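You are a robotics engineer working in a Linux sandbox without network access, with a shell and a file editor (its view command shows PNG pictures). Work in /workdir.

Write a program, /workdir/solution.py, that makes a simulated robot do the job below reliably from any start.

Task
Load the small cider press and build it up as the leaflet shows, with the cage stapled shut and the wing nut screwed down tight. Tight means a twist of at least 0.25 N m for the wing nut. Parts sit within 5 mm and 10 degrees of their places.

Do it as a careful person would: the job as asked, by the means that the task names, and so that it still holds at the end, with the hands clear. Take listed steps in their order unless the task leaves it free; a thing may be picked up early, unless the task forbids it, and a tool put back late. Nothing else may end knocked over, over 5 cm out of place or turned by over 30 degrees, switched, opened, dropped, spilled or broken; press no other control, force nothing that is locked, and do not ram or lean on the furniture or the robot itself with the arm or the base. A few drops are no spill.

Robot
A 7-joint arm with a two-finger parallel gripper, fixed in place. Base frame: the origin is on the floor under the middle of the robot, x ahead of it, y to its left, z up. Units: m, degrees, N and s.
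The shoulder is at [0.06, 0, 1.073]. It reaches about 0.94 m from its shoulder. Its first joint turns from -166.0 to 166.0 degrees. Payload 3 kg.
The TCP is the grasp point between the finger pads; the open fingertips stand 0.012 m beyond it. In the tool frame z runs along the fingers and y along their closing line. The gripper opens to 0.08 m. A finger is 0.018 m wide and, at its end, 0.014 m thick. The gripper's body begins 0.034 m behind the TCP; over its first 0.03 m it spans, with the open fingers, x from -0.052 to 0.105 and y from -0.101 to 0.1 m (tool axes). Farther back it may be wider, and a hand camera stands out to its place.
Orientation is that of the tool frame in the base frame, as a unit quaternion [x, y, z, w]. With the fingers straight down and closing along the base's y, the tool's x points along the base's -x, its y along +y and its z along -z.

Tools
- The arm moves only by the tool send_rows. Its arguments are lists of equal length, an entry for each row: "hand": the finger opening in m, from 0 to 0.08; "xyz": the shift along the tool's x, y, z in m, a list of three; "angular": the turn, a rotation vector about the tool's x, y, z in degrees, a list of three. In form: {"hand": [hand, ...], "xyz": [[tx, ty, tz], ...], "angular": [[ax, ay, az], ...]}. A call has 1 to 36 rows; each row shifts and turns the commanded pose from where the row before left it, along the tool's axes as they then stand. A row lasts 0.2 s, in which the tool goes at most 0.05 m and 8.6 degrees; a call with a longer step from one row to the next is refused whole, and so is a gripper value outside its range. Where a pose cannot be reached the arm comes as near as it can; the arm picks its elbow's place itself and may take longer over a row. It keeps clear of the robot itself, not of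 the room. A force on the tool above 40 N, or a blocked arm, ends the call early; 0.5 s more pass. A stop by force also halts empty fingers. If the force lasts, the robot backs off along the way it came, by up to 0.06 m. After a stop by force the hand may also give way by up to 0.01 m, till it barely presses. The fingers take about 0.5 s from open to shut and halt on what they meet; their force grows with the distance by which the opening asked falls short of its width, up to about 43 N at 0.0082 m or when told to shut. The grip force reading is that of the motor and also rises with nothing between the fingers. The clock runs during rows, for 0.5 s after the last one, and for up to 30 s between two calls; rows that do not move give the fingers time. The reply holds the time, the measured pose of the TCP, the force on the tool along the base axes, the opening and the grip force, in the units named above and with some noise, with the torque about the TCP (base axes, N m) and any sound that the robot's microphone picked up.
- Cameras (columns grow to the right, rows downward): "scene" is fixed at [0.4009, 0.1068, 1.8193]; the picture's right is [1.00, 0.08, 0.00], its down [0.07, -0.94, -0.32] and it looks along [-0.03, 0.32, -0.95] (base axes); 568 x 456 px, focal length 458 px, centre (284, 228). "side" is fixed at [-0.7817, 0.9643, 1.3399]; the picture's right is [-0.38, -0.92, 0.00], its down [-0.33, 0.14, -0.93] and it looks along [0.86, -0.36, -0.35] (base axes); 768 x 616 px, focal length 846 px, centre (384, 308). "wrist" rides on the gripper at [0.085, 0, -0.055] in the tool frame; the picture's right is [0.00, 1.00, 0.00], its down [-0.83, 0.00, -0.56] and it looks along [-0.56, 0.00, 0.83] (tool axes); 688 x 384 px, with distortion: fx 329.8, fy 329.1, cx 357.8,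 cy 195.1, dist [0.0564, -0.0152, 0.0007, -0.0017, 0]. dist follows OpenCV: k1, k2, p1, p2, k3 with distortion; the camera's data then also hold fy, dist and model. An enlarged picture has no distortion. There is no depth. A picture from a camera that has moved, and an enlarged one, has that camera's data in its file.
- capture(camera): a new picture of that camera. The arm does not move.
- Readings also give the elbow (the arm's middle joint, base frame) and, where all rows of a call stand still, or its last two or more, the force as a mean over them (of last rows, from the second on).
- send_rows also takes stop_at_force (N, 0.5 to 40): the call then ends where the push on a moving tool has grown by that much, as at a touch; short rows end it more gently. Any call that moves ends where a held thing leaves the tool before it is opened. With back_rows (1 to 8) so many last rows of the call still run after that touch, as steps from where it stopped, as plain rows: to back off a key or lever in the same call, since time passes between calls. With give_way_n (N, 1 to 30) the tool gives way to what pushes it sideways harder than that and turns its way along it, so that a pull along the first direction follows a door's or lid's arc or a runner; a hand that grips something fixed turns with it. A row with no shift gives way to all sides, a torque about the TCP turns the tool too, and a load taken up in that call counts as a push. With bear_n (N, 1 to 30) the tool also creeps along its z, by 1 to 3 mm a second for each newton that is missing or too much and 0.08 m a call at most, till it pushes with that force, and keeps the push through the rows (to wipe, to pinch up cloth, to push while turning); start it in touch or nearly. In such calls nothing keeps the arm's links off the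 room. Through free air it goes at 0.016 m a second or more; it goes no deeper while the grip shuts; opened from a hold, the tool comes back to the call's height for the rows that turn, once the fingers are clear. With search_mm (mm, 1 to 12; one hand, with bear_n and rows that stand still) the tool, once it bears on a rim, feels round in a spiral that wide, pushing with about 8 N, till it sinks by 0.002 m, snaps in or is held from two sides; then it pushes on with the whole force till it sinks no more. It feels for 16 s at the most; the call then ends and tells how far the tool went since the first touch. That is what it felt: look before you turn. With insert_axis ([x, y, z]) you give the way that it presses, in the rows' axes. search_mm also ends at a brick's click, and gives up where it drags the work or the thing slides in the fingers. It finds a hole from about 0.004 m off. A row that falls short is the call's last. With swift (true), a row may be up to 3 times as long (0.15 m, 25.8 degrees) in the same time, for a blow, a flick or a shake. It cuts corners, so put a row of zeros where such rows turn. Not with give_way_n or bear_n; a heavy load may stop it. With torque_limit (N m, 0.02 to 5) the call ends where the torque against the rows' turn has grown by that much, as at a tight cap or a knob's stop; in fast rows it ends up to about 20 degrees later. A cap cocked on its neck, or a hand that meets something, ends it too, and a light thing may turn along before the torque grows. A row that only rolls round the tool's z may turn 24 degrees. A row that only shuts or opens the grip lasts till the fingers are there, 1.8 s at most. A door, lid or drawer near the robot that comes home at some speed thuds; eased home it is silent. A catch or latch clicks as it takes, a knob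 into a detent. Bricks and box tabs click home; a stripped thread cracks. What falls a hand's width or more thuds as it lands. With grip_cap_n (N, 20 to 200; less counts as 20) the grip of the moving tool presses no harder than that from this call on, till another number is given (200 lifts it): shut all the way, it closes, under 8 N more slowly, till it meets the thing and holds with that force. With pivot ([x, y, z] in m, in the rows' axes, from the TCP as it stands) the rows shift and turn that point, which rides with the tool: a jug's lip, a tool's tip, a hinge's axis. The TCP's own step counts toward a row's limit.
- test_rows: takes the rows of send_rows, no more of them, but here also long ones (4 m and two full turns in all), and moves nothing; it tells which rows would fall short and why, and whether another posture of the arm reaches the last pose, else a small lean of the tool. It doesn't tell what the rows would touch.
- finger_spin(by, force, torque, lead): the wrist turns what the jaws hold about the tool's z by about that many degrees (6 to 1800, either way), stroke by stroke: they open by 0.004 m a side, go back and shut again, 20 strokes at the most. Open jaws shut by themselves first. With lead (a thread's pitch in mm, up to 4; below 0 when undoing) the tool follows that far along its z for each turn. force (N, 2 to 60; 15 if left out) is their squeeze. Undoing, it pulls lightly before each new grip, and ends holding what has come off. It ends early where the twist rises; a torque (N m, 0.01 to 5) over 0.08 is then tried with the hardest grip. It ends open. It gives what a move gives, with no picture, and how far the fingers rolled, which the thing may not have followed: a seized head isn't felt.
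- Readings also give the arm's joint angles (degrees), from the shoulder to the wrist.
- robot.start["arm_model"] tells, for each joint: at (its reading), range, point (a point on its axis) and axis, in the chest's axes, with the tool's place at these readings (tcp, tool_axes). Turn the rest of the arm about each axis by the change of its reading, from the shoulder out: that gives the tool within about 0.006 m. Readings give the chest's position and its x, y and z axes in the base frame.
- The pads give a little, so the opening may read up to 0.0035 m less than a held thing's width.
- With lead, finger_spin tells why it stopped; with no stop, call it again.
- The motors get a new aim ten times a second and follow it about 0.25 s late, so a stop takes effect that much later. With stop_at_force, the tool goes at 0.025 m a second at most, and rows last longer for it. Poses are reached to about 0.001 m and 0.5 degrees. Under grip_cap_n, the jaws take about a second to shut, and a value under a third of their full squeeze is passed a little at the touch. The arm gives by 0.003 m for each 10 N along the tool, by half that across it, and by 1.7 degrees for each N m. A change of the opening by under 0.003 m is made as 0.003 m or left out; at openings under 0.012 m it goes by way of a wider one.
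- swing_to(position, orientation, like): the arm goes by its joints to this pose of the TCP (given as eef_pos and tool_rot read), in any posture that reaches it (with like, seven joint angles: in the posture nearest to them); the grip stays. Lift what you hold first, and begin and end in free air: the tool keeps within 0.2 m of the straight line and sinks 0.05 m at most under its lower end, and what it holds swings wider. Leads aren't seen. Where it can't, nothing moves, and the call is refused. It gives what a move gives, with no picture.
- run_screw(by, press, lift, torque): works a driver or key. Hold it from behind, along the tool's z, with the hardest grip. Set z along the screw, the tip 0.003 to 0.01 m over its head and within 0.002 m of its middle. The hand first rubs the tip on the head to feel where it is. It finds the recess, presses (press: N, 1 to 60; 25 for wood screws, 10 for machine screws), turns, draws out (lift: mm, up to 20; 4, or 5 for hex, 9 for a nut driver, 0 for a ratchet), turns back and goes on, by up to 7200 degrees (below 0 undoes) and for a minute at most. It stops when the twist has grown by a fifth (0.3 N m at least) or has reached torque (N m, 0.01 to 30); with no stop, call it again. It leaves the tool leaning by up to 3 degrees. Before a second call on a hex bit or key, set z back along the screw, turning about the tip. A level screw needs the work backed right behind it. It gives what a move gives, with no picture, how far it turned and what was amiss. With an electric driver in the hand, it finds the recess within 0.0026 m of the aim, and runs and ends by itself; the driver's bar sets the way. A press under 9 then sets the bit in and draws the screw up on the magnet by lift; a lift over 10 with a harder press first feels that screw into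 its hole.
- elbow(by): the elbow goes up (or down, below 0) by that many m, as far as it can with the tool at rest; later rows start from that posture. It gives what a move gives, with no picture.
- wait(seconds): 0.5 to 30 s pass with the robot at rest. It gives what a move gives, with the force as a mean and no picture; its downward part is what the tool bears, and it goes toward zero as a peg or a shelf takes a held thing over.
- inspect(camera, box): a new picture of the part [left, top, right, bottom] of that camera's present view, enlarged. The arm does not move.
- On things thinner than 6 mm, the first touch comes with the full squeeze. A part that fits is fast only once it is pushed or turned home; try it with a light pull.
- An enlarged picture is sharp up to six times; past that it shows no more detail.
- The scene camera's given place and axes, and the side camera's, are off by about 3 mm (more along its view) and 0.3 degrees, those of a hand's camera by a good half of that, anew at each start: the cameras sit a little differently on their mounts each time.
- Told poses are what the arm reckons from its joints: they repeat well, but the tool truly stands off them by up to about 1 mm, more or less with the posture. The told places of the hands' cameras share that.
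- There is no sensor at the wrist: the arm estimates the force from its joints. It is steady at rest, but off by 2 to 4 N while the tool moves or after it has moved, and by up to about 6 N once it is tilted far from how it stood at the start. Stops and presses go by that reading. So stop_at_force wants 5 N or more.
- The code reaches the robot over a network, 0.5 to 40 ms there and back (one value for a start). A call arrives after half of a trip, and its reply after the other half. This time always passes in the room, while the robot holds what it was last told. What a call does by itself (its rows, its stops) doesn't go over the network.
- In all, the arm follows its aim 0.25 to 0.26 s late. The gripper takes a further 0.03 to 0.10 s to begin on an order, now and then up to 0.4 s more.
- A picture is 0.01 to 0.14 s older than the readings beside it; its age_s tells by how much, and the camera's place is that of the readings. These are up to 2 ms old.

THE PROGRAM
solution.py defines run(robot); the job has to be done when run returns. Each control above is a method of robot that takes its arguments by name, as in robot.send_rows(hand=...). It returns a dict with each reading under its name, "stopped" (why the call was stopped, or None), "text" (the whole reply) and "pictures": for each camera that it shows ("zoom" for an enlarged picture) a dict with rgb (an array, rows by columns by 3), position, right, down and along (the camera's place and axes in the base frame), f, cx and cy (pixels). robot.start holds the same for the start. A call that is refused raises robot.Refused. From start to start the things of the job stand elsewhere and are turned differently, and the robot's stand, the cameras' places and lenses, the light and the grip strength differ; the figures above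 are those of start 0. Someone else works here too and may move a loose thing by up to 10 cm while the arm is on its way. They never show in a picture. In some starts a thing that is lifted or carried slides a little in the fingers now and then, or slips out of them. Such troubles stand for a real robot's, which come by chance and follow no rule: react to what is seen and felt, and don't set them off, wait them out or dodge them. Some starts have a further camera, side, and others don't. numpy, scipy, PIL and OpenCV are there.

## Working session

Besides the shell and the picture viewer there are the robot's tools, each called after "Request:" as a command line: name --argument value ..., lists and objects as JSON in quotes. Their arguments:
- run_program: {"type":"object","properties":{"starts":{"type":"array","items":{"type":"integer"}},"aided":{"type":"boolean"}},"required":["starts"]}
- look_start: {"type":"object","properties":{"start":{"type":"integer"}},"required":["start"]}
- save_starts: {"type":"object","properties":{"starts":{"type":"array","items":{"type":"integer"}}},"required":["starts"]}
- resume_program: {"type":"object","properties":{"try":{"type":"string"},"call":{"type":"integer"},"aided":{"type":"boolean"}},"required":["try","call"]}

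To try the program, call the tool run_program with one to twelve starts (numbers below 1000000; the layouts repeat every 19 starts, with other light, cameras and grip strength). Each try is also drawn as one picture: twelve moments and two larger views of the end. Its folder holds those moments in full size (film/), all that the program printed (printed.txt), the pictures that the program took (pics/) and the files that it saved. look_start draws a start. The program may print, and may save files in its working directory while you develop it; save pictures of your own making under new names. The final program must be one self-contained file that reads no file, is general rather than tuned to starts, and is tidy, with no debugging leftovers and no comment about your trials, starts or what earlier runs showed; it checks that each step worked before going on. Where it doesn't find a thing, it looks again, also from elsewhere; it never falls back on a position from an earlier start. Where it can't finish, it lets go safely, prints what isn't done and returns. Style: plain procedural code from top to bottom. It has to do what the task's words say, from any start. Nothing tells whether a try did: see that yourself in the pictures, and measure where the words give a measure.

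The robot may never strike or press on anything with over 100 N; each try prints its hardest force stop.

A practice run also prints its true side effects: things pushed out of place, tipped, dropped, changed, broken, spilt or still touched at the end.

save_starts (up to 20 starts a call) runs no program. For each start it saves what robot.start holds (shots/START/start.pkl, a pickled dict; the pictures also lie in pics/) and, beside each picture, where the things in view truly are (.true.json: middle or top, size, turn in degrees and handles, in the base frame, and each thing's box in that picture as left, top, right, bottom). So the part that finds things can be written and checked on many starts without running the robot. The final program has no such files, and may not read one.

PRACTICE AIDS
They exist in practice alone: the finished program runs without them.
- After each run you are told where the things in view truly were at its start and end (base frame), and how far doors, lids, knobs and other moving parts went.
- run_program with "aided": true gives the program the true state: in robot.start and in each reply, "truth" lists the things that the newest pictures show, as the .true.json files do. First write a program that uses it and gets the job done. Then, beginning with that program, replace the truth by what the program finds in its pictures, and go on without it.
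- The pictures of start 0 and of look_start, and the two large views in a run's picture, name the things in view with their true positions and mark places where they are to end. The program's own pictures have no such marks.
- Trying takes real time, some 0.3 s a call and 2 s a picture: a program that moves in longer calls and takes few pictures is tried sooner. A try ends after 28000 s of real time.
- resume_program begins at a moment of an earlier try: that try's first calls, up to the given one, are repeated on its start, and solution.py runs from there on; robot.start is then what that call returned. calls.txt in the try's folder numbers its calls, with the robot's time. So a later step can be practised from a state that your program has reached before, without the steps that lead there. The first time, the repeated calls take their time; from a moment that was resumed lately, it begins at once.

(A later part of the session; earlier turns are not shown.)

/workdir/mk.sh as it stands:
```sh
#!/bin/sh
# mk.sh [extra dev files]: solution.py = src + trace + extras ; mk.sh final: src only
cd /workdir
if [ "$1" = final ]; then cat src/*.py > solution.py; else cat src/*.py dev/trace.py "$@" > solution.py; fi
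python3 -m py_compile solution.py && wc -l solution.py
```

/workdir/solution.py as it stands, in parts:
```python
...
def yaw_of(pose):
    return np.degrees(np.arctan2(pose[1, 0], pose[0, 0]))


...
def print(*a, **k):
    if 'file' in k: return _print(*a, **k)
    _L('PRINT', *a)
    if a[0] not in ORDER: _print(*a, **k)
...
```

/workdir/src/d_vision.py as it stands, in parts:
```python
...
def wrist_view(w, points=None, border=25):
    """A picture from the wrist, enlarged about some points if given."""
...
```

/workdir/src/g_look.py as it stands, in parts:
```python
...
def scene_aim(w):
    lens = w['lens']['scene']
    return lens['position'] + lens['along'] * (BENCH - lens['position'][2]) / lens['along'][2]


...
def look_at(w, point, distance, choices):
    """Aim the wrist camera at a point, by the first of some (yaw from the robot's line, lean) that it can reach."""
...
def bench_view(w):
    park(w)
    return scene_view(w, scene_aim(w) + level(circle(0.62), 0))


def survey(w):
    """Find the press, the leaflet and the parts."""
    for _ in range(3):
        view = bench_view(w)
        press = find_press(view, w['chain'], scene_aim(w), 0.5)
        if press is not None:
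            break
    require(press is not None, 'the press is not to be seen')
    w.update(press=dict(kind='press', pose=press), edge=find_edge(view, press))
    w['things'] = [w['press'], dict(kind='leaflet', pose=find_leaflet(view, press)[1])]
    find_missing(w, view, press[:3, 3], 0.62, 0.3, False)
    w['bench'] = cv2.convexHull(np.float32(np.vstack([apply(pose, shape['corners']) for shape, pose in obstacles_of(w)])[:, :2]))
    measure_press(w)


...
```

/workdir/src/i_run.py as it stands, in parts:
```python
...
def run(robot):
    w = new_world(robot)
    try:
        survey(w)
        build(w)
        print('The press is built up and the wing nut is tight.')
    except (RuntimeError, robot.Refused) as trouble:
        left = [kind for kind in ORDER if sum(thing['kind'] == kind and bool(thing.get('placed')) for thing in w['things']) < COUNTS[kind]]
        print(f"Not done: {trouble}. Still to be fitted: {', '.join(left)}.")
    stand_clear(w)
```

```bash
cd /workdir && cat src/f_plan.py
```

```text
# ---------------------------------------------------------------- choosing grasps

ORDER = ('bundle', 'cage', 'staple', 'board', 'block', 'plate', 'nut')

# Where the parts go in the press: x and z in mm; a second one goes opposite the first.
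PLACES = dict(bundle=(0, FLOOR), cage=(0, FLOOR), staple=(EYE_X, FLOOR + EYE_TOP), board=(0, FLOOR + 62),
              block=(19.1, FLOOR + 94), plate=(0, FLOOR + 114), nut=(0, FLOOR + 145))
COUNTS = dict(bundle=2, cage=2, staple=2, board=2, block=2, plate=1, nut=1)

# The way into the press, as offsets (mm) from the place. The hand stops at the first and looks, and goes straight down from the last.
# A cage half pushes its bundle home, and comes down well clear of the tray's rib.
WAYS_IN = dict(
    bundle=[(0, 6, 28), (0, 3, 14), (0, 0, 9)],
    cage=[(0, 7, 24), (0, 5, 16), (0, -3, 15), (0, -3, 7), (0, 2, 6.5)],
    staple=[(0, 0, 30), (0, 0, 24)],
    board=[(0, 4, 42), (0, 0, 34)],
    block=[(0, 0, 16), (0, 0, 9)],
    plate=[(0, 0, 57), (0, 0, 51)],
    nut=[(0, 0, 22), (0, 0, 16)])

# Where the fingers can hold a part: the point (mm), the direction of the pads' faces, the width (mm) and a cost.
HOLDS = dict(
    bundle=[((0, 31, 52), 0, 46, 0)] + [((x, 30.5, 56), 0, 45, 0.3) for x in (-19, 19)],
    cage=[((*spun(np.array([0, 61.2]), a), 86), a, 9, abs(a) / 40) for a in SLAT_ANGLES[1:-1]],
    staple=[((0, 0, 16), 0, 28, 0), ((0, 0, 22.5), 90, 10, 0.5)],
    board=[((x, 25, 32), 0, 14, abs(x) / 50) for x in (-32, -19.3, 0, 19.3, 32)] + [((0, 25, 44.7), 90, 16, 3)],
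    block=[((0, y, 19.5), 90, 18, abs(y) / 50) for y in (-38, -30, -21, 0, 21, 30, 38)],
    plate=[((0, 0, 22.5), a, 28, 0) for a in range(0, 180, 20)],
    nut=[((0, 0, 16), 0, 26, 0), ((0, 0, 19), 90, 58, 1.5)])
# The same for a part that has fallen over: a point between the pads (mm), the line that they close along, and the width (mm).
PINCHES = dict(
    bundle=[((x, y, 31), (0, 0, 1), 61) for x, y in ((-33, 33), (33, 33), (-33, 19), (33, 19), (0, 42), (0, 18))],
    cage=[((*spun(np.array([0, 61.2]), a), z), (*spun(np.array([0, 1]), a), 0), 8) for a in SLAT_ANGLES[[0, -1]] for z in (38, 52)]
    + [((x, 11, 78.6), (0, 0, 1), 13) for x in (-79, 79)],
    staple=[((0, 0, 15), (0, 1, 0), 28), ((0, 4, 18), (1, 0, 0), 10)],
    board=[((x, 30, 6), (0, 1, 0), 47) for x in (-15, 0, 15)] + [((0, 49, 6), (0, 0, 1), 12)]
    + [((0, 36.5, 18.3), (0, 0.68, -0.73), 51)],
    block=[((0, y, z), line, width) for y in (-39, -27, 27, 39) for z, line, width in ((19.5, (1, 0, 0), 18), (10, (0, 0, 1), 20))],
    plate=[((0, 0, 4), (*line, 0), 56) for line in circle(1, corners=12)[:6]] + [((0, 20, 4), (0, 0, 1), 8)],
    nut=[((0, 0, 19), (*spun(np.array([1, 0]), a), 0), 58) for a in (0, 12, -12)] + [((x, 0, 19), (0, 0, 1), 22) for x in (-23, 23)])
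# Each part's centre of mass (mm), and the ways of lying (see DOWNS) from which it is more easily righted than from the others.
BALANCE = dict(bundle=(0, 28, 31), cage=(0, 38, 48), staple=(0, 0, 10), board=(0, 26, 11.7), block=(0, 0, 10), plate=(0, 0, 7), nut=(0, 0, 12.5))
HANDIER = dict(cage=[(0, 1, 0)], board=[(0, -0.92, 0.4)], block=[(0, 1, 0), (0, -1, 0)], nut=[(0.3, 1, 0), (-0.3, 1, 0)])
BOARD_TILT = (0, -0.79, -0.62)  # a board is let go so that it is balanced on the bench and on the lower finger, which is then drawn out
DRAW_BACK = 0.06  # how far the fingers go back from a part that is to roll over
NO_BETTER = 10  # the cost of setting a fallen part down as it lay
LEANS = (0, 9, -9, 17, -17, 24, -24, 31, -31, 38, -38, 45, -45, 52, 60)
TIPS = [(0, angle) for angle in (0, 4, -4, 8, -8, 12, -12)]
TURNS = [(angle, 0) for angle in (0, 20, -20, 35, -35, 48, -48, 58, -58)]
FIRST_ROLL, LAST_ROLL = -135, 45  # of the last joint, in screwing


def places_of(w, kind):
    x, z = PLACES[kind]
    return [w['press']['pose'] @ turn(z=180 * side) @ shift(x * MM, 0, z * MM) for side in range(COUNTS[kind])]


def free_places(w, kind):
    taken = [middle_of(thing) for thing in w['things'] if thing['kind'] == kind and thing.get('placed')]
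    return [place for place in places_of(w, kind)
            if all(np.linalg.norm(apply(place, SHAPES[kind]['middle']) - point) > 0.015 for point in taken)]


def loose(w, kinds=ORDER):
    return [thing for thing in w['things'] if thing['kind'] in kinds and not thing.get('placed')]


def in_press(w, thing):
    return np.linalg.norm((middle_of(thing) - w['press']['pose'][:3, 3])[:2]) < 0.082


def on_bench(w, thing):
    return not in_press(w, thing) and (thing['kind'] != 'staple' or fallen(thing))


def twins(kind, pose):
    """The poses in which a part does the same in the press."""
    return [pose @ turn(z=angle) for angle in range(0, 360, 30 if kind in ('plate', 'nut') else SYMMETRY.get(kind, 360))]


def upright_grasps(kind):
    """The grasps of a standing part, in its frame. A long part should be seen along its longer side."""
    standing = resting(kind, UPRIGHT)
    for (point, yaw, width, cost), flip, lean in product(HOLDS[kind], (0, 180), LEANS):
        pose = tool_pose(np.array(point) * MM, yaw + flip, lean)
        behind = max(0, (pose[:3, 3] - SHAPES[kind]['middle']) @ turn(z=yaw + flip)[:3, 0]) * dict(cage=1, block=0.2).get(kind, 0)
        yield dict(pose=pose, width=width * MM, lean=lean, pinch=False, spares=((0.014, 0), (0.006, 0.6)), release=standing, settled=standing,
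                   later=0, cost=cost + abs(lean) / 70 + 0.15 * (lean < 0) + behind / 0.008)


def bench_room(tool, opening):
    """How much the hand at a pose has to spare above the bench."""
    return min(lowest([(HAND, tool)]) - 0.006, lowest(fingers(tool, opening)) - 0.0008)


def comes_to_rest(kind, downs):
    """For each direction of a part's frame that points down as it is let go, the one that does once it has rolled to rest."""
    arms = SHAPES[kind]['corners'] - np.array(BALANCE[kind]) * MM
    for _ in range(200):
        foot = arms[(downs @ arms.T).argmax(1)]
        downs = unit(downs - 0.02 * unit(foot - downs * (foot * downs).sum(1, keepdims=True)))
    return downs


def better_attitudes(kind, down):
    """The ways to let a fallen part go so that it surely comes upright, or at least lies handier than it does.

    Returns the directions that point down as it is let go, those that do at rest, and the costs. The first leaves it as it is.
    """
    aims = unit(np.array([UPRIGHT, *HANDIER.get(kind, [])], float))
    handy = (aims @ down).max() > 0.85
    aims = aims[:0 if kind in ('bundle', 'staple') else 1 if handy else None]
    heights, angles = np.linspace(-1, 1, 2000), 2.39996 * np.arange(2000)
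    downs = np.vstack([aims, np.c_[np.sqrt(1 - heights ** 2)[:, None] * np.c_[np.cos(angles), np.sin(angles)], heights]])
    rests, found = comes_to_rest(kind, downs), [(down, down, NO_BETTER)]
    for number, aim in enumerate(aims):
        tilts = downs[(downs @ downs[rests @ aim < 0.95].T).max(1) < np.cos(0.13)]
        if number == 0 and kind == 'board':
            tilts = [unit(np.array(BOARD_TILT))] if handy else []
        found += [(new, aim, 2.0 * (number > 0) + np.linalg.norm(new - aim) * 2) for new in tilts]
    return map(np.array, zip(*found))


def roll_opening(kind, width):
    return width + (0.024 if kind == 'board' else 0.012)


def best_release(kind, pose, width, attitudes):
    """How best to set a fallen part down by a grasp: its pose as it is let go, its pose at rest, and the cost.

    Where the hand would meet the bench first, the part is let go a little above it. A bundle
    is stood on the bench's edge, for which its weight has to be well beyond the fingertips.
    """
    beyond = apply(inverse(pose), np.array(BALANCE[kind]) * MM)[2] - FINGER['high'][2]
    if kind == 'bundle' and beyond > 0.012:
        return resting(kind, UPRIGHT), resting(kind, UPRIGHT), max(0, 0.018 - beyond) / 0.004
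    downs, aims, costs = attitudes
    depths = [(apply(frame, shape['corners']) @ downs.T).max(0)
              for shape, frame in [(SHAPES[kind], np.eye(4))] + gripper(pose, roll_opening(kind, width))]
    falls = np.max([depths[0], depths[1] + 0.008, depths[2] + 0.004, depths[3] + 0.004], axis=0) - depths[0]
    leans = np.degrees(np.arccos(np.clip(downs @ pose[:3, 2], -1, 1)))
    costs = np.r_[costs[0], np.where((falls < 0.035) & (leans < 86), costs + falls / 0.015 + (leans / 60) ** 2, np.inf)[1:]]
    best = costs.argmin()
    release = resting(kind, downs[best])
    corners = apply(release, SHAPES[kind]['corners'])
    foot, aim = shift(*corners[corners[:, 2].argmin()]), release[:3, :3] @ aims[best]
    settled = foot @ turn(*unit(np.cross(aim, UPRIGHT)) * np.degrees(np.arccos(min(1, -aim[2])))) @ inverse(foot) @ release
    settled[2, 3] -= apply(settled, SHAPES[kind]['corners'])[:, 2].min()
    return raised(release, falls[best] * (best > 0)), settled, costs[best]


def spare_openings(tool, width, part):
    """The (spare opening, cost) with which tilted fingers can come straight down round a part, the cheapest first."""
    found, hand_room = [], column_room([(HAND, tool)], [part], 0.001, 0.007)
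    for spare, cost in ((0.014, 0), (0.026, 0.2), (0.006, 0.2)):
        room = column_room(fingers(tool, width + spare), [part], 0.001, 0.006)
        if min(room, hand_room) >= 0.001:
            found.append((spare, cost + (0.006 - room) / 0.006 + (0.007 - hand_room) / 0.004))
    return sorted(found, key=lambda f: f[1])


def fallen_grasps(kind, down):
    """The grasps of a fallen part, each with the best way to set it down again."""
    lying, attitudes = raised(resting(kind, down), BENCH), list(better_attitudes(kind, down))
    for (point, line, width), flip, lean in product(PINCHES[kind], (1, -1), LEANS):
        point, line = apply(lying, np.array(point) * MM), flip * lying[:3, :3] @ unit(np.array(line))
        if abs(line[2]) < 0.45:
            tool = tool_pose(point, np.degrees(np.arctan2(line[0], -line[1]))) @ turn(x=-np.degrees(np.arcsin(line[2])))
            tool = tool @ shift(z=min(0, bench_room(tool @ turn(y=lean), width * MM + 0.008) - 0.0008) / -tool[2, 2]) @ turn(y=lean)
            x, _, z = apply(inverse(tool), point)
            spares = spare_openings(tool, width * MM, (SHAPES[kind], lying)) if abs(x) < 0.008 and z < 0.0095 else []
            if spares:
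                pose = inverse(lying) @ tool
                release, settled, later = best_release(kind, pose, width * MM, attitudes)
                yield dict(pose=pose, width=width * MM, lean=lean, pinch=True, spares=spares, release=release, settled=settled, later=later,
                           cost=abs(lean) / 140 + np.hypot(x, z) / 0.015 + (180 - tilt_of(pose)) / 60 * (kind in ('staple', 'block')))


def grasps_of(w, thing):
    """The grasps of a part as it lies, the cheapest first."""
    kind, key = thing['kind'], (thing['kind'], *down_of(thing).round(1) * fallen(thing))
    if key not in w['grasps']:
        grasps = fallen_grasps(kind, down_of(thing)) if fallen(thing) else upright_grasps(kind)
        grasps = [g for g in grasps if clearance(gripper(g['pose'], g['width'] + 0.005), [(SHAPES[kind], np.eye(4))]) > 0.0004]
        w['grasps'][key] = sorted(grasps, key=lambda grasp: grasp['cost'])
    return w['grasps'][key]


def column_room(bodies, obstacles, least, most):
    """The least gap, up to most, that some bodies have on a way straight up; it stops at one under the least."""
    for height in (0, 0.02, 0.05, 0.09, 0.01, 0.035, 0.07, 0.12):
        most = clearance([(shape, raised(pose, height)) for shape, pose in bodies], obstacles, most)
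        if most < least:
            break
    return most


def tightness(w, tool, opening, obstacles, least=0.0006):
    """0 where the arm has ample room to come straight down to a pose, more where it has less, and infinite where it can't.

    The fingers need the least room given.
    """
    if bench_room(tool, opening) < 0:
        return np.inf
    stretches = [wrist_distance(w['chain'], raised(tool, height)) for height in (0, 0.1, 0.2)]
    if max(stretches[:2]) > REACH:
        return np.inf
    hand_room = column_room([(HAND, tool)], obstacles, 0.003, 0.009)
    if hand_room < 0.003:
        return np.inf
    finger_room = column_room(fingers(tool, opening), obstacles, least, 0.003)
    joints = posture(w['chain'], tool)
    arm_room = 0 if joints is None else arm_clearance(w['chain'], joints, obstacles, 0.02)
    if finger_room < least or arm_room < 0.005:
        return np.inf
    above = posture(w['chain'], raised(tool, 0.07))
    if above is None or abs(above[6] - joints[6]) > 45:
        return np.inf
    return ((0.009 - hand_room) / 0.004 + (0.003 - finger_room) / 0.002 + max(0, 0.0006 - finger_room) / 0.0007 + (0.02 - arm_room) / 0.01
            + max(0, max(stretches) - 0.69) / 0.03 + max(0, 25 - joints[5]) / 12 + max(0, abs(joints[6] + 45) - 140) / 30)


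def way_out(w, thing, pose, tool, width):
    """The level shift that a part needs before it can be lifted straight up, or None."""
    if not on_bench(w, thing):
        return np.zeros(3)
    obstacles, part = obstacles_of(w, [thing]), [(SHAPES[thing['kind']], pose)]
    least = min(clearance([(part[0][0], raised(pose, 0.002))], obstacles, 0.002), 0.002) - 0.0005
    if column_room([(part[0][0], raised(pose, 0.004))], obstacles, least, 0.002) >= least:
        return np.zeros(3)
    outward = bearing_from(w['press']['pose'], apply(pose, part[0][0]['middle']))
    for length in (0.01, 0.02, 0.035):
        for angle in (0, 40, -40, 80, -80):
            aside = length * turn(z=outward + angle)[:3, 0]
            if max(wrist_distance(w['chain'], shift(*aside) @ raised(tool, height)) for height in (0, 0.1)) > REACH:
                continue
            ways = [[(shape, shift(*(share * aside + [0, 0, 0.002])) @ p) for shape, p in part + gripper(tool, width)] for share in (0.3, 0.65, 1)]
            if all(clearance(bodies, obstacles, 0.002) >= least for bodies in ways) and column_room(ways[-1], obstacles, 0.003, 0.003) >= 0.003:
                return aside
    return None


def bearing_from(pose, point):
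    return np.degrees(np.arctan2(point[1] - pose[1, 3], point[0] - pose[0, 3]))


def gripped(thing, grasp, skew):
    """A part's pose once the fingers have closed on it, turning and tipping it by the two angles of the skew."""
    tool = thing['pose'] @ grasp['pose']
    tip = turn(*skew[1] * np.cross(tool[:3, 1], [0, 0, 1]))
    return shift(*tool[:3, 3]) @ turn(z=skew[0]) @ tip @ shift(*-tool[:3, 3]) @ thing['pose']


def tool_for(pick):
    tool = gripped(pick['thing'], pick['grasp'], pick['skew']) @ pick['grasp']['pose']
    return raised(tool, max(0, -bench_room(tool, pick['opening'])))


def cost_of_skew(skew):
    return abs(skew[0]) / 12 + abs(skew[1]) / 3


def pick_option(w, thing, grasp, skew=(0, 0)):
    """How to pick a part up by a grasp, or None."""
    tool = gripped(thing, grasp, skew) @ grasp['pose']
    if wrist_distance(w['chain'], tool) > REACH:
        return None
    pose, obstacles = gripped(thing, grasp, (skew[0], 0)), obstacles_of(w, [thing])
    angle = np.radians(abs(skew[0]) + abs(skew[1]))
    for spare, cost in grasp['spares']:
        opening = max(grasp['width'] / np.cos(angle) + 0.02 * np.tan(angle) + spare, 0.014)
        if opening > 0.08 or clearance(gripper(tool, opening), [body(thing)], 0.002) < 0.0003:
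            continue
        cost += tightness(w, tool, opening, obstacles) + cost_of_skew(skew)
        swept = [(SHAPES[thing['kind']], gripped(thing, grasp, (share * skew[0], 0))) for share in (0.33, 0.67, 1) if skew[0]]
        if np.isfinite(cost) and clearance(swept, obstacles, 0.002) >= 0.002:
            aside = way_out(w, thing, pose, tool, grasp['width'])
            if aside is not None:
                return dict(thing=thing, grasp=grasp, skew=skew, opening=opening, aside=aside, cost=cost + grasp['cost'])
    return None


def release_opening(width):
    return max(width + 0.004, 0.013)


def set_down_pose(w, kind, place):
    """Where a part is let go: a little off the tray's rib. The second bundle leaves room for a finger beside the first."""
    offset = dict(bundle=0.8, cage=0.7, board=0.5).get(kind, 0) * MM
    for first in w['things']:
        if kind == first['kind'] == 'bundle' and first.get('placed'):
            ends = apply(inverse(place) @ first['pose'], [[-0.025, 0, 0], [0.025, 0, 0]])
            offset = np.clip(0.0032 + ends[:, 1].max(), 0.001, 0.005)
    return place @ shift(y=offset)


def cost_of_placing(w, thing, grasp, goal):
    """How tight it is to put a part at a goal in the press by a grasp. The fingers may just touch its neighbours as they open."""
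    kind, obstacles, opening = thing['kind'], obstacles_of(w, [thing]), release_opening(grasp['width'])
    pose = set_down_pose(w, kind, goal)
    cost = tightness(w, pose @ grasp['pose'], opening, obstacles, -0.001)
    aside = pose @ shift(y=WAYS_IN[kind][0][1] * MM, z=min(WAYS_IN[kind][0][2], 25) * MM)
    return max(cost, tightness(w, aside @ grasp['pose'], grasp['width'], obstacles)) if np.isfinite(cost) else cost


def best_goal(w, thing, grasp, places, start):
    """The cheapest (cost, goal) at which a part, coming from the tool pose start, can be put into one of the places."""
    kind, best = thing['kind'], (np.inf, None)
    for goal in (twin for place in places for twin in twins(kind, place)):
        cost = cost_of_placing(w, thing, grasp, goal)
        if cost < best[0]:
            tool = set_down_pose(w, kind, goal) @ grasp['pose']
            turning = abs(state_of(w['chain'], tool, posture(w['chain'], tool))[3] - start[3]) / PER_DEGREE
            cost += turning / 600 + turning ** 2 * abs(grasp['lean']) / 1.5e6
            best = min(best, (cost, goal), key=lambda b: b[0])
    return best


def plan_direct(w, things, places, skews=((0, 0),)):
    """The best way to take one of some parts straight to one of the places, or None."""
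    best, choices = None, [(skew, grasp, thing) for thing in things for skew in skews[:1 if fallen(thing) else None]
                           for grasp in grasps_of(w, thing) if tilt_of(grasp['pose']) > 105]
    for skew, grasp, thing in sorted(choices, key=lambda c: cost_of_skew(c[0]) + c[1]['cost']):
        if best and grasp['cost'] + cost_of_skew(skew) + 0.3 >= best['cost']:
            break
        pick = pick_option(w, thing, grasp, skew)
        if pick and (best is None or pick['cost'] < best['cost']):
            tool = tool_for(pick)
            pick['cost'] += best_goal(w, thing, grasp, places, state_of(w['chain'], tool, posture(w['chain'], tool)))[0]
            if pick['cost'] < (best['cost'] if best else np.inf):
                best = pick
    return best


def best_pick(w, thing, enough=0.0):
    """The best way to pick a part up and set it down elsewhere, or None; the search ends at one that costs no more than enough."""
    best = None
    for skew, grasp in product(TURNS[:5] if fallen(thing) else TIPS[:5] + TURNS[1:], grasps_of(w, thing)):
        if best is None or enough < best['cost'] > grasp['cost'] + grasp['later'] + cost_of_skew(skew):
            pick = pick_option(w, thing, grasp, skew)
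            if pick and (best is None or pick['cost'] + grasp['later'] < best['cost']):
                best = dict(pick, cost=pick['cost'] + grasp['later'])
    return best


def best_placings(w, thing, places):
    """The few cheapest (cost, grasp) for putting a part into the press, or for righting it, wherever it comes from."""
    found, goals = [], [twin for place in places for twin in twins(thing['kind'], place)[::3 if thing['kind'] in ('plate', 'nut') else 1]]
    for grasp in grasps_of(w, thing):
        if len(found) > 3 and grasp['cost'] > found[3][0]:
            break
        costs = [cost_of_placing(w, thing, grasp, goal) for goal in goals if tilt_of(grasp['pose']) > 105]
        cost = grasp['cost'] + min(*costs, np.inf, 3 + grasp['later'] if fallen(thing) and grasp['later'] < NO_BETTER else np.inf)
        if np.isfinite(cost):
            found = sorted(found + [(cost, grasp)], key=lambda f: f[0])
    return [(cost, grasp) for cost, grasp in found[:4] if cost < found[0][0] + 1]


def built_up_to(w, kind):
    """The world as it will be when it is the turn of a kind of part."""
    done = ORDER[:ORDER.index(kind)]
    things = [thing for thing in w['things'] if thing['kind'] not in done]
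    return dict(w, things=things + [dict(kind=k, pose=place, placed=True) for k in done for place in places_of(w, k)])


def hangs_over(tool):
    """Whether the hand at a pose reaches below the bench's top."""
    return lowest([(HAND, tool)]) < -0.04


def spot_at_edge(w, thing, grasp):
    """A free pose on the bench's front edge for a bundle that is held by its top and bottom, with the level hand beyond the edge; or None."""
    obstacles, best = obstacles_of(w, [thing]), (np.inf, None)
    for x, roll in product(np.arange(-0.55, 0.56, 0.025), (0, 180)):
        tool = w['press']['pose'] @ shift(x, -w['edge'] - 0.022, SHAPES['bundle']['middle'][2]) @ turn(x=-90) @ turn(z=roll)
        spot = tool @ inverse(grasp['pose'])
        room = clearance([(SHAPES['bundle'], spot)], obstacles, 0.07)
        if room > 0.035 and np.linalg.norm(apply(tool, [0, 0, -0.207])[:2]) > 0.4 and posture(w['chain'], tool) is not None:
            cost = tightness(w, raised(tool, 0.09), grasp['width'], obstacles) + (0.07 - room) / 0.02
            best = min(best, (cost + 2 * np.linalg.norm(tool[:3, 3] - middle_of(thing)), spot), key=lambda b: b[0])
    return best[1]


def spot_on_bench(w, thing, grasp):
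    """A free pose on the bench at which a part can be set down by a grasp, and from which it is well taken on; or None."""
    kind, shape, chain = thing['kind'], SHAPES[thing['kind']], w['chain']
    rest, settled = grasp['release'], grasp['settled']
    if hangs_over(raised(rest, BENCH) @ grasp['pose']):
        return spot_at_edge(w, thing, grasp)
    later, obstacles = built_up_to(w, kind), obstacles_of(w, [thing])
    later['things'] = [other for other in later['things'] if other is not thing]
    placings = best_placings(later, dict(kind=kind, pose=settled), free_places(w, kind))
    tool = w['tool'] if thing is w['held'] else thing['pose'] @ grasp['pose']
    yaw = twist_and_lean(tool)[0] - twist_and_lean(rest @ grasp['pose'])[0]
    choices = []
    for point in shifts_within(0.6, 0.035) + w['press']['pose'][:3, 3]:
        radius, from_press = bearing(chain, point)[1], np.linalg.norm(point - w['press']['pose'][:3, 3])
        if 0.42 < radius < 0.76 and from_press > 0.2 and cv2.pointPolygonTest(w['bench'], point[:2], True) > shape['radius'] - 0.02:
            cost = 3 * np.linalg.norm(point[:2] - tool[:2, 3]) + 4 * abs(radius - 0.58)
            choices += [(cost + abs(wrap(angle)) / 200, shift(*point) @ turn(z=yaw + angle)) for angle in range(0, 360, 20)]
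    best = np.inf, None
    for cost, spot in sorted(choices, key=lambda c: c[0]):
        if cost > best[0] - 1:
            break
        room = clearance([(shape, spot @ settled)], obstacles, 0.06 if grasp['pinch'] else 0.035)
        if room >= 0.035:
            tools = [spot @ rest @ grasp['pose'] @ shift(z=-back) for back in (0, DRAW_BACK)[:1 + grasp['pinch']]]
            cost += max(tightness(w, tool, grasp['width'] + 0.006, obstacles) for tool in tools) + grasp['pinch'] * (0.06 - room) / 0.02
            if cost < best[0]:
                picks = [(placing - g['cost'], pick_option(later, dict(kind=kind, pose=spot @ settled), g)) for placing, g in placings]
                cost += min([placing + pick['cost'] - placings[0][0] for placing, pick in picks if pick], default=np.inf)
                best = min(best, (cost, spot @ rest), key=lambda c: c[0])
    return best[1]


def push_from(w, thing, heading, length, yaw, lean):
    """The cost, and the tool's first and last pose, for pushing a part along the bench with the shut fingers."""
    along, obstacles = turn(z=heading)[:3, 0], obstacles_of(w, [thing])
    tool = tool_pose(middle_of(thing), heading + yaw, lean)
    tool = shift(*-(SHAPES[thing['kind']]['radius'] + 0.04) * along) @ raised(tool, 0.003 - lowest(fingers(tool, 0)))
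    for _ in range(8):
        tool = shift(*(clearance(fingers(tool, 0), [body(thing)]) - 0.006) * along) @ tool
    tools = [shift(*distance * along) @ tool for distance in np.linspace(0, length + 0.006, 4)]
    if wrist_distance(w['chain'], tool) > REACH or clearance([(HAND, shift(*0.012 * along) @ tool)], [body(thing)]) < 0.003:
        return np.inf, None
    cost = tightness(w, tool, 0, obstacles + [body(thing)])
    for later in tools[1:]:
        cost = max(cost, tightness(w, later, 0, obstacles)) if np.isfinite(cost) else cost
    return cost + abs(lean) / 40 + (yaw % 180 > 0), (tool, tools[-1])


def plan_push(w, thing):
    """How to push a part that is hemmed in, or too far off, into the open: the tool's first and last pose, or None."""
    shape, obstacles, middle = SHAPES[thing['kind']], obstacles_of(w, [thing]), middle_of(thing)
    least, ends = clearance([(shape, raised(thing['pose'], 0.002))], obstacles, 0.004) - 0.001, []
    for heading in range(0, 360, 15):
        for steps in range(1, 17):
            way = 0.01 * steps * turn(z=heading)[:3, 0]
            part, inside = [(shape, shift(*way) @ raised(thing['pose'], 0.002))], apply(inverse(w['press']['pose']), middle + way)[1] + w['edge']
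            if inside < shape['radius'] + 0.02 or clearance(part, obstacles, 0.004) < least:
                break
            if steps % 4 == 0:
                crowding, far = 0.12 - column_room(part, obstacles, 0, 0.12), max(0, bearing(w['chain'], middle + way)[1] - 0.68)
                ends.append((crowding / 0.015 + far / 0.01 + steps / 8, heading, 0.01 * steps))
    best = np.inf, None
    for (cost, heading, length), yaw, lean in product(sorted(ends), range(0, 360, 30), (0, 20, 40, 55, -20, -40)):
        if cost + abs(lean) / 40 + (yaw % 180 > 0) + 0.5 < best[0]:
            more, tools = push_from(w, thing, heading, length, yaw, lean)
            best = min(best, (cost + more, tools), key=lambda b: b[0])
    return best[1]
```

```bash
cd /workdir && python3 - <<'EOF'
import sys
sys.path.insert(0,'dev'); from ed import sub
sub('i_run.py',"except (RuntimeError, robot.Refused) as trouble:","except Exception as trouble:  # whatever ends the job, the hand is left empty and clear")
sub('g_look.py','''    for _ in range(3):
        view = bench_view(w)
        press = find_press(view, w['chain'], scene_aim(w), 0.5)
        if press is not None:
''','''    for yaw in (180, 90, 270):
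        view = bench_view(w)
        press = find_press(view, w['chain'], scene_aim(w), 0.5)
        if press is None and look_at(w, scene_aim(w), 0.55, product([yaw], (15, 0, 30))):
            press = find_press(wrist_view(w), w['chain'], scene_aim(w), 0.5)
        if press is not None:
''')
EOF
cat > dev/x_nopress.py <<'EOF'

_find_press = find_press
def find_press(view, *a):
    r = _find_press(view, *a)
    print(view['camera'], None if r is None else (r[:3, 3].round(4), round(yaw_of(r), 1)))
    return None if view['camera'] == 'scene' else r

def build(w):
    print(len(w['things']), w['press']['pose'][:3, 3].round(4))
EOF
cat src/*.py dev/x_nopress.py > solution.py && python3 -m py_compile solution.py; cat src/d_vision.py | sed -n 1,110p
```

```text
# ---------------------------------------------------------------- pictures

def camera_pose(picture):
    pose = shift(*picture['position'])
    pose[:3, :3] = Rotation.from_matrix(np.c_[picture['right'], picture['down'], picture['along']]).as_matrix()
    return pose


def make_view(w, camera, picture):
    """A picture with its camera's pose, put right by what is known of that camera's mount."""
    told = camera_pose(picture)
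    view = dict(camera=camera, told=told, pose=told @ w['mount_error'][camera], f=picture['f'],
                centre=np.array([picture['cx'], picture['cy']]), rgb=picture['rgb'], hand=[],
                log=cv2.GaussianBlur(np.log(picture['rgb'].astype(np.float32) + 15), (0, 0), 0.7))
    if camera == 'wrist':
        view['tool'] = told @ inverse(w['mount'])
        view['hand'] = fingers(view['tool'], w['width'])
    return view


def project(view, points):
    local = apply(inverse(view['pose']), points)
    return view['centre'] + view['f'] * local[..., :2] / np.maximum(local[..., 2:], 1e-3)


def on_level(view, pixels, z):
    """Where the rays through some pixels meet the level z."""
    flat = (np.atleast_2d(pixels) - view['centre']) / view['f']
    rays = np.c_[flat, np.ones(len(flat))] @ view['pose'][:3, :3].T
    return view['pose'][:3, 3] + rays * (z - view['pose'][2, 3]) / np.minimum(rays[:, 2:], -1e-3)


def in_picture(view, pixels, border=3):
    return ((pixels > border) & (pixels < np.array(view['rgb'].shape[1::-1]) - border)).all(-1)


def enlarge(w, camera, centre, width):
    """A new picture of a part of a camera's view, so many pixels wide."""
    size = np.array(w['lens'][camera]['rgb'].shape[1::-1])
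    span = size * np.clip(width / size[0], 1 / 6, 1)
    corner = np.clip(centre - span / 2, 0, size - span)
    reply = w['robot'].inspect(camera=camera, box=[int(round(v)) for v in (*corner, *(corner + span))])
    return make_view(w, camera, reply['pictures']['zoom'])


def wrist_view(w, points=None, border=25):
    """A picture from the wrist, enlarged about some points if given."""
    lens = w['lens']['wrist']
    size = np.array(lens['rgb'].shape[1::-1])
    if points is None:
        return enlarge(w, 'wrist', size / 2, size[0])
    whole = dict(pose=w['tool'] @ w['mount'], f=lens['f'], centre=np.array([lens['cx'], lens['cy']]))
    pixels = np.clip(project(whole, points), 0, size)
    low, high = pixels.min(0) - border, pixels.max(0) + border
    return enlarge(w, 'wrist', (low + high) / 2, ((high - low) / size).max() * size[0])


def scene_view(w, points):
    """One sharp picture of the part of the scene camera's view that holds the points, joined from enlarged ones."""
    lens = w['lens']['scene']
    size = np.array(lens['rgb'].shape[1::-1])
    whole = dict(pose=camera_pose(lens), f=lens['f'], centre=np.array([lens['cx'], lens['cy']]))
    pixels = np.clip(project(whole, points), 0, size)
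    low, high = pixels.min(0), pixels.max(0)
    scale = (lens['position'][2] - BENCH) / lens['f'] / MM
    span = size / scale
    centre = (whole['centre'] - low) * scale
    joined = np.zeros((*((high - low) * scale).astype(int)[::-1], 3), np.uint8)
    columns, rows = (np.linspace(a + s / 2, b - s / 2, int(np.ceil((b - a) / (0.96 * s)))) for a, b, s in zip(low, high, span))
    for x in columns:
        for y in rows:
            tile = enlarge(w, 'scene', np.array([x, y]), span[0])
            k = lens['f'] * scale / tile['f']
            warp = np.c_[k * np.eye(2), centre - 0.5 - k * (tile['centre'] - 0.5)]
            cv2.warpAffine(tile['rgb'], warp, joined.shape[1::-1], joined, borderMode=cv2.BORDER_TRANSPARENT)
    return make_view(w, 'scene', dict(lens, rgb=joined, f=lens['f'] * scale, cx=centre[0], cy=centre[1]))


# ---------------------------------------------------------------- fitting shapes to edges

def hidden(points, eye, shape, pose):
    """Which points a shape hides from the eye."""
    back = inverse(pose)
    points, eye = apply(back, points), apply(back, eye)
    rays = unit(eye - points)
    near = np.linalg.norm(np.cross(shape['middle'] - points, rays), axis=1) < shape['radius']
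    out = np.zeros(len(points), bool)
    if near.any():
        slope = rays[near] @ shape['planes'][:, :3].T
        slope[np.abs(slope) < 1e-9] = 1e-9
        meet = -(points[near] @ shape['planes'][:, :3].T + shape['planes'][:, 3] + 1e-4) / slope
        enter = np.maximum.reduceat(np.where(slope < 0, meet, 0), shape['first'], axis=1)
        leave = np.minimum.reduceat(np.where(slope > 0, meet, 9), shape['first'], axis=1)
        out[near] = (np.maximum(enter, 0) < np.minimum(leave, np.linalg.norm(eye - points[near], axis=1)[:, None])).any(1)
    return out


def seen_edges(view, shape, pose, others=(), most=700):
    """The edge samples of a shape that a view shows: points, pixels, normals in the picture, and which lie on an outline."""
    eye = view['pose'][:3, 3]
    rays = unit(apply(inverse(pose), eye) - shape['points'])
    left, right = (shape['left'] * rays).sum(1) > 0, (shape['right'] * rays).sum(1) > 0
    index = np.flatnonzero(((left ^ right) | (shape['sharp'] & left)) & (np.abs((shape['along'] * rays).sum(1)) < 0.9))
    index = index[in_picture(view, project(view, apply(pose, shape['points'][index])))]
    index = index[::1 + len(index) // most]
    for other, other_pose in [(shape, pose), *others]:
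        index = index[~hidden(apply(pose, shape['points'][index]), eye, other, other_pose)]
    points = apply(pose, shape['points'][index])
    pixels = project(view, points)
```

Request:
run_program --starts '[0,5,9]'

```text
start 0: the program ran to its end; ended at 53 s after 34 calls; force stops 0; side effects: none; picture: runs/053_start0/film.png
truly, at the start (base frame, m): pulp bundle middle [0.225, 0.496, 0.771], turned 134.0 degrees; cage half middle [0.272, 0.8, 0.786], turned 117.0 degrees; cage staple middle [0.041, 0.727, 0.767], turned -15.0 degrees; half-moon board middle [0.25, 0.625, 0.758], turned -130.0 degrees; press block middle [0.144, 0.688, 0.75], turned 43.0 degrees; pulp bundle middle [0.568, 0.146, 0.771], turned -121.0 degrees; cage half middle [0.497, 0.56, 0.786], turned 47.0 degrees; cage staple middle [0.056, 0.781, 0.767], turned -15.0 degrees; half-moon board middle [0.5, 0.422, 0.758], turned -133.0 degrees; press block middle [0.463, 0.234, 0.75], turned 111.0 degrees; pressure plate middle [0.649, 0.433, 0.75], turned 67.0 degrees; wing nut middle [0.601, 0.273, 0.755], turned -73.0 degrees
truly, at the end (base frame, m): pulp bundle middle [0.225, 0.496, 0.771], turned 134.0 degrees; cage half middle [0.272, 0.8, 0.786], turned 117.0 degrees; cage staple middle [0.041, 0.727, 0.767], turned -15.0 degrees; half-moon board middle [0.25, 0.625, 0.758], turned -130.0 degrees; press block middle [0.144, 0.688, 0.75], turned 43.0 degrees; pulp bundle middle [0.568, 0.146, 0.771], turned -121.0 degrees; cage half middle [0.497, 0.56, 0.786], turned 47.0 degrees; cage staple middle [0.056, 0.781, 0.767], turned -15.0 degrees; half-moon board middle [0.5, 0.422, 0.758], turned -133.0 degrees; press block middle [0.463,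 0.234, 0.75], turned 111.0 degrees; pressure plate middle [0.649, 0.433, 0.75], turned 67.0 degrees; wing nut middle [0.601, 0.273, 0.755], turned -73.0 degrees; leaflet middle [0.597, 0.786, 0.873], turned -53.0 degrees
scene (array([0.3524, 0.5748, 0.74  ]), np.float64(-45.1))
wrist (array([0.3555, 0.5649, 0.74  ]), np.float64(-44.8))
15 [0.3529 0.5662 0.74  ]
The press is built up and the wing nut is tight.

start 5: the program ran to its end; ended at 39 s after 27 calls; force stops 0; side effects: none; picture: runs/053_start5/film.png
truly, at the start (base frame, m): pulp bundle middle [0.146, 0.365, 0.771], turned 172.0 degrees; cage half middle [0.075, 0.587, 0.786], turned 30.0 degrees; cage staple middle [-0.133, 0.478, 0.767], turned 2.0 degrees; half-moon board middle [0.252, 0.677, 0.758], turned 32.0 degrees; press block middle [0.021, 0.447, 0.75], turned -140.0 degrees; pulp bundle middle [0.61, 0.338, 0.771], turned 4.0 degrees; cage half middle [0.421, 0.592, 0.786], turned 17.0 degrees; cage staple middle [-0.135, 0.534, 0.767], turned 2.0 degrees; half-moon board middle [0.479, 0.479, 0.758], turned 164.0 degrees; press block middle [0.408, 0.359, 0.75], turned 18.0 degrees; pressure plate middle [0.676, 0.618, 0.75], turned 118.0 degrees; wing nut middle [0.608, 0.471, 0.755], turned -45.0 degrees
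truly, at the end (base frame, m): pulp bundle middle [0.146, 0.365, 0.771], turned 172.0 degrees; cage half middle [0.075, 0.587, 0.786], turned 30.0 degrees; cage staple middle [-0.133, 0.478, 0.767], turned 2.0 degrees; half-moon board middle [0.252, 0.677, 0.758], turned 32.0 degrees; press block middle [0.021, 0.447, 0.75], turned -140.0 degrees; pulp bundle middle [0.61, 0.338, 0.771], turned 4.0 degrees; cage half middle [0.421, 0.592, 0.786], turned 17.0 degrees; cage staple middle [-0.135, 0.534, 0.767], turned 2.0 degrees; half-moon board middle [0.479, 0.479, 0.758], turned 164.0 degrees; press block middle [0.408, 0.359, 0.75], turned 18.0 degrees; pressure plate middle [0.676, 0.618, 0.75], turned 118.0 degrees; wing nut middle [0.608, 0.471, 0.755], turned -45.0 degrees; leaflet middle [0.303, 0.852, 0.873], turned 2.0 degrees
scene (array([0.2469, 0.4949, 0.74  ]), np.float64(-0.0))
wrist (array([0.2506, 0.4982, 0.74  ]), np.float64(-0.1))
15 [0.2503 0.4998 0.74  ]
The press is built up and the wing nut is tight.

start 9: the program ran to its end; ended at 43 s after 31 calls; force stops 0; side effects: none; picture: runs/053_start9/film.png
truly, at the start (base frame, m): pulp bundle middle [0.542, 0.254, 0.771], turned 71.0 degrees; cage half middle [0.84, 0.387, 0.786], turned -31.0 degrees; cage staple middle [0.618, 0.45, 0.767], turned -103.0 degrees; half-moon board middle [0.868, 0.215, 0.758], turned -136.0 degrees; press block middle [0.667, 0.211, 0.75], turned -83.0 degrees; pulp bundle middle [0.625, -0.129, 0.771], turned -123.0 degrees; cage half middle [0.844, 0.032, 0.786], turned -122.0 degrees; cage staple middle [0.673, 0.437, 0.767], turned -103.0 degrees; half-moon board middle [0.61, -0.285, 0.758], turned -39.0 degrees; press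 block middle [0.581, 0.106, 0.75], turned 113.0 degrees; pressure plate middle [0.786, -0.355, 0.75], turned 161.0 degrees; wing nut middle [0.81, -0.148, 0.755], turned -53.0 degrees
truly, at the end (base frame, m): pulp bundle middle [0.542, 0.254, 0.771], turned 71.0 degrees; cage half middle [0.84, 0.387, 0.786], turned -31.0 degrees; cage staple middle [0.618, 0.45, 0.767], turned -103.0 degrees; half-moon board middle [0.868, 0.215, 0.758], turned -136.0 degrees; press block middle [0.667, 0.211, 0.75], turned -83.0 degrees; pulp bundle middle [0.625, -0.129, 0.771], turned -123.0 degrees; cage half middle [0.844, 0.032, 0.786], turned -122.0 degrees; cage staple middle [0.673, 0.437, 0.767], turned -103.0 degrees; half-moon board middle [0.61, -0.285, 0.758], turned -39.0 degrees; press block middle [0.581, 0.106, 0.75], turned 113.0 degrees; pressure plate middle [0.786, -0.355, 0.75], turned 161.0 degrees; wing nut middle [0.81, -0.148, 0.755], turned -53.0 degrees; leaflet middle [1.05, 0.055, 0.873], turned -93.0 degrees
scene (array([0.7076, 0.0537, 0.74  ]), np.float64(-90.2))
wrist (array([0.6987, 0.0496, 0.74  ]), np.float64(-90.3))
15 [0.6999 0.0499 0.74  ]
The press is built up and the wing nut is tight.
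```

```bash
cd /workdir && ./mk.sh final && grep -n "print(\|open(\|pickle\|truth\|import " solution.py && cp solution.py final_a.py && python3 -m pyflakes solution.py 2>&1 | head; awk '{ if (length($0) > 150) print NR": "length($0) }' solution.py | head
```

```text
2109 solution.py
8:from itertools import product
10:import cv2
11:import numpy as np
12:from numpy.linalg import inv as inverse
13:from scipy.sparse.csgraph import dijkstra
14:from scipy.spatial import ConvexHull
15:from scipy.spatial.transform import Rotation
2105:        print('The press is built up and the wing nut is tight.')
2108:        print(f"Not done: {trouble}. Still to be fitted: {', '.join(left)}.")
python3.13: No module named pyflakes
```

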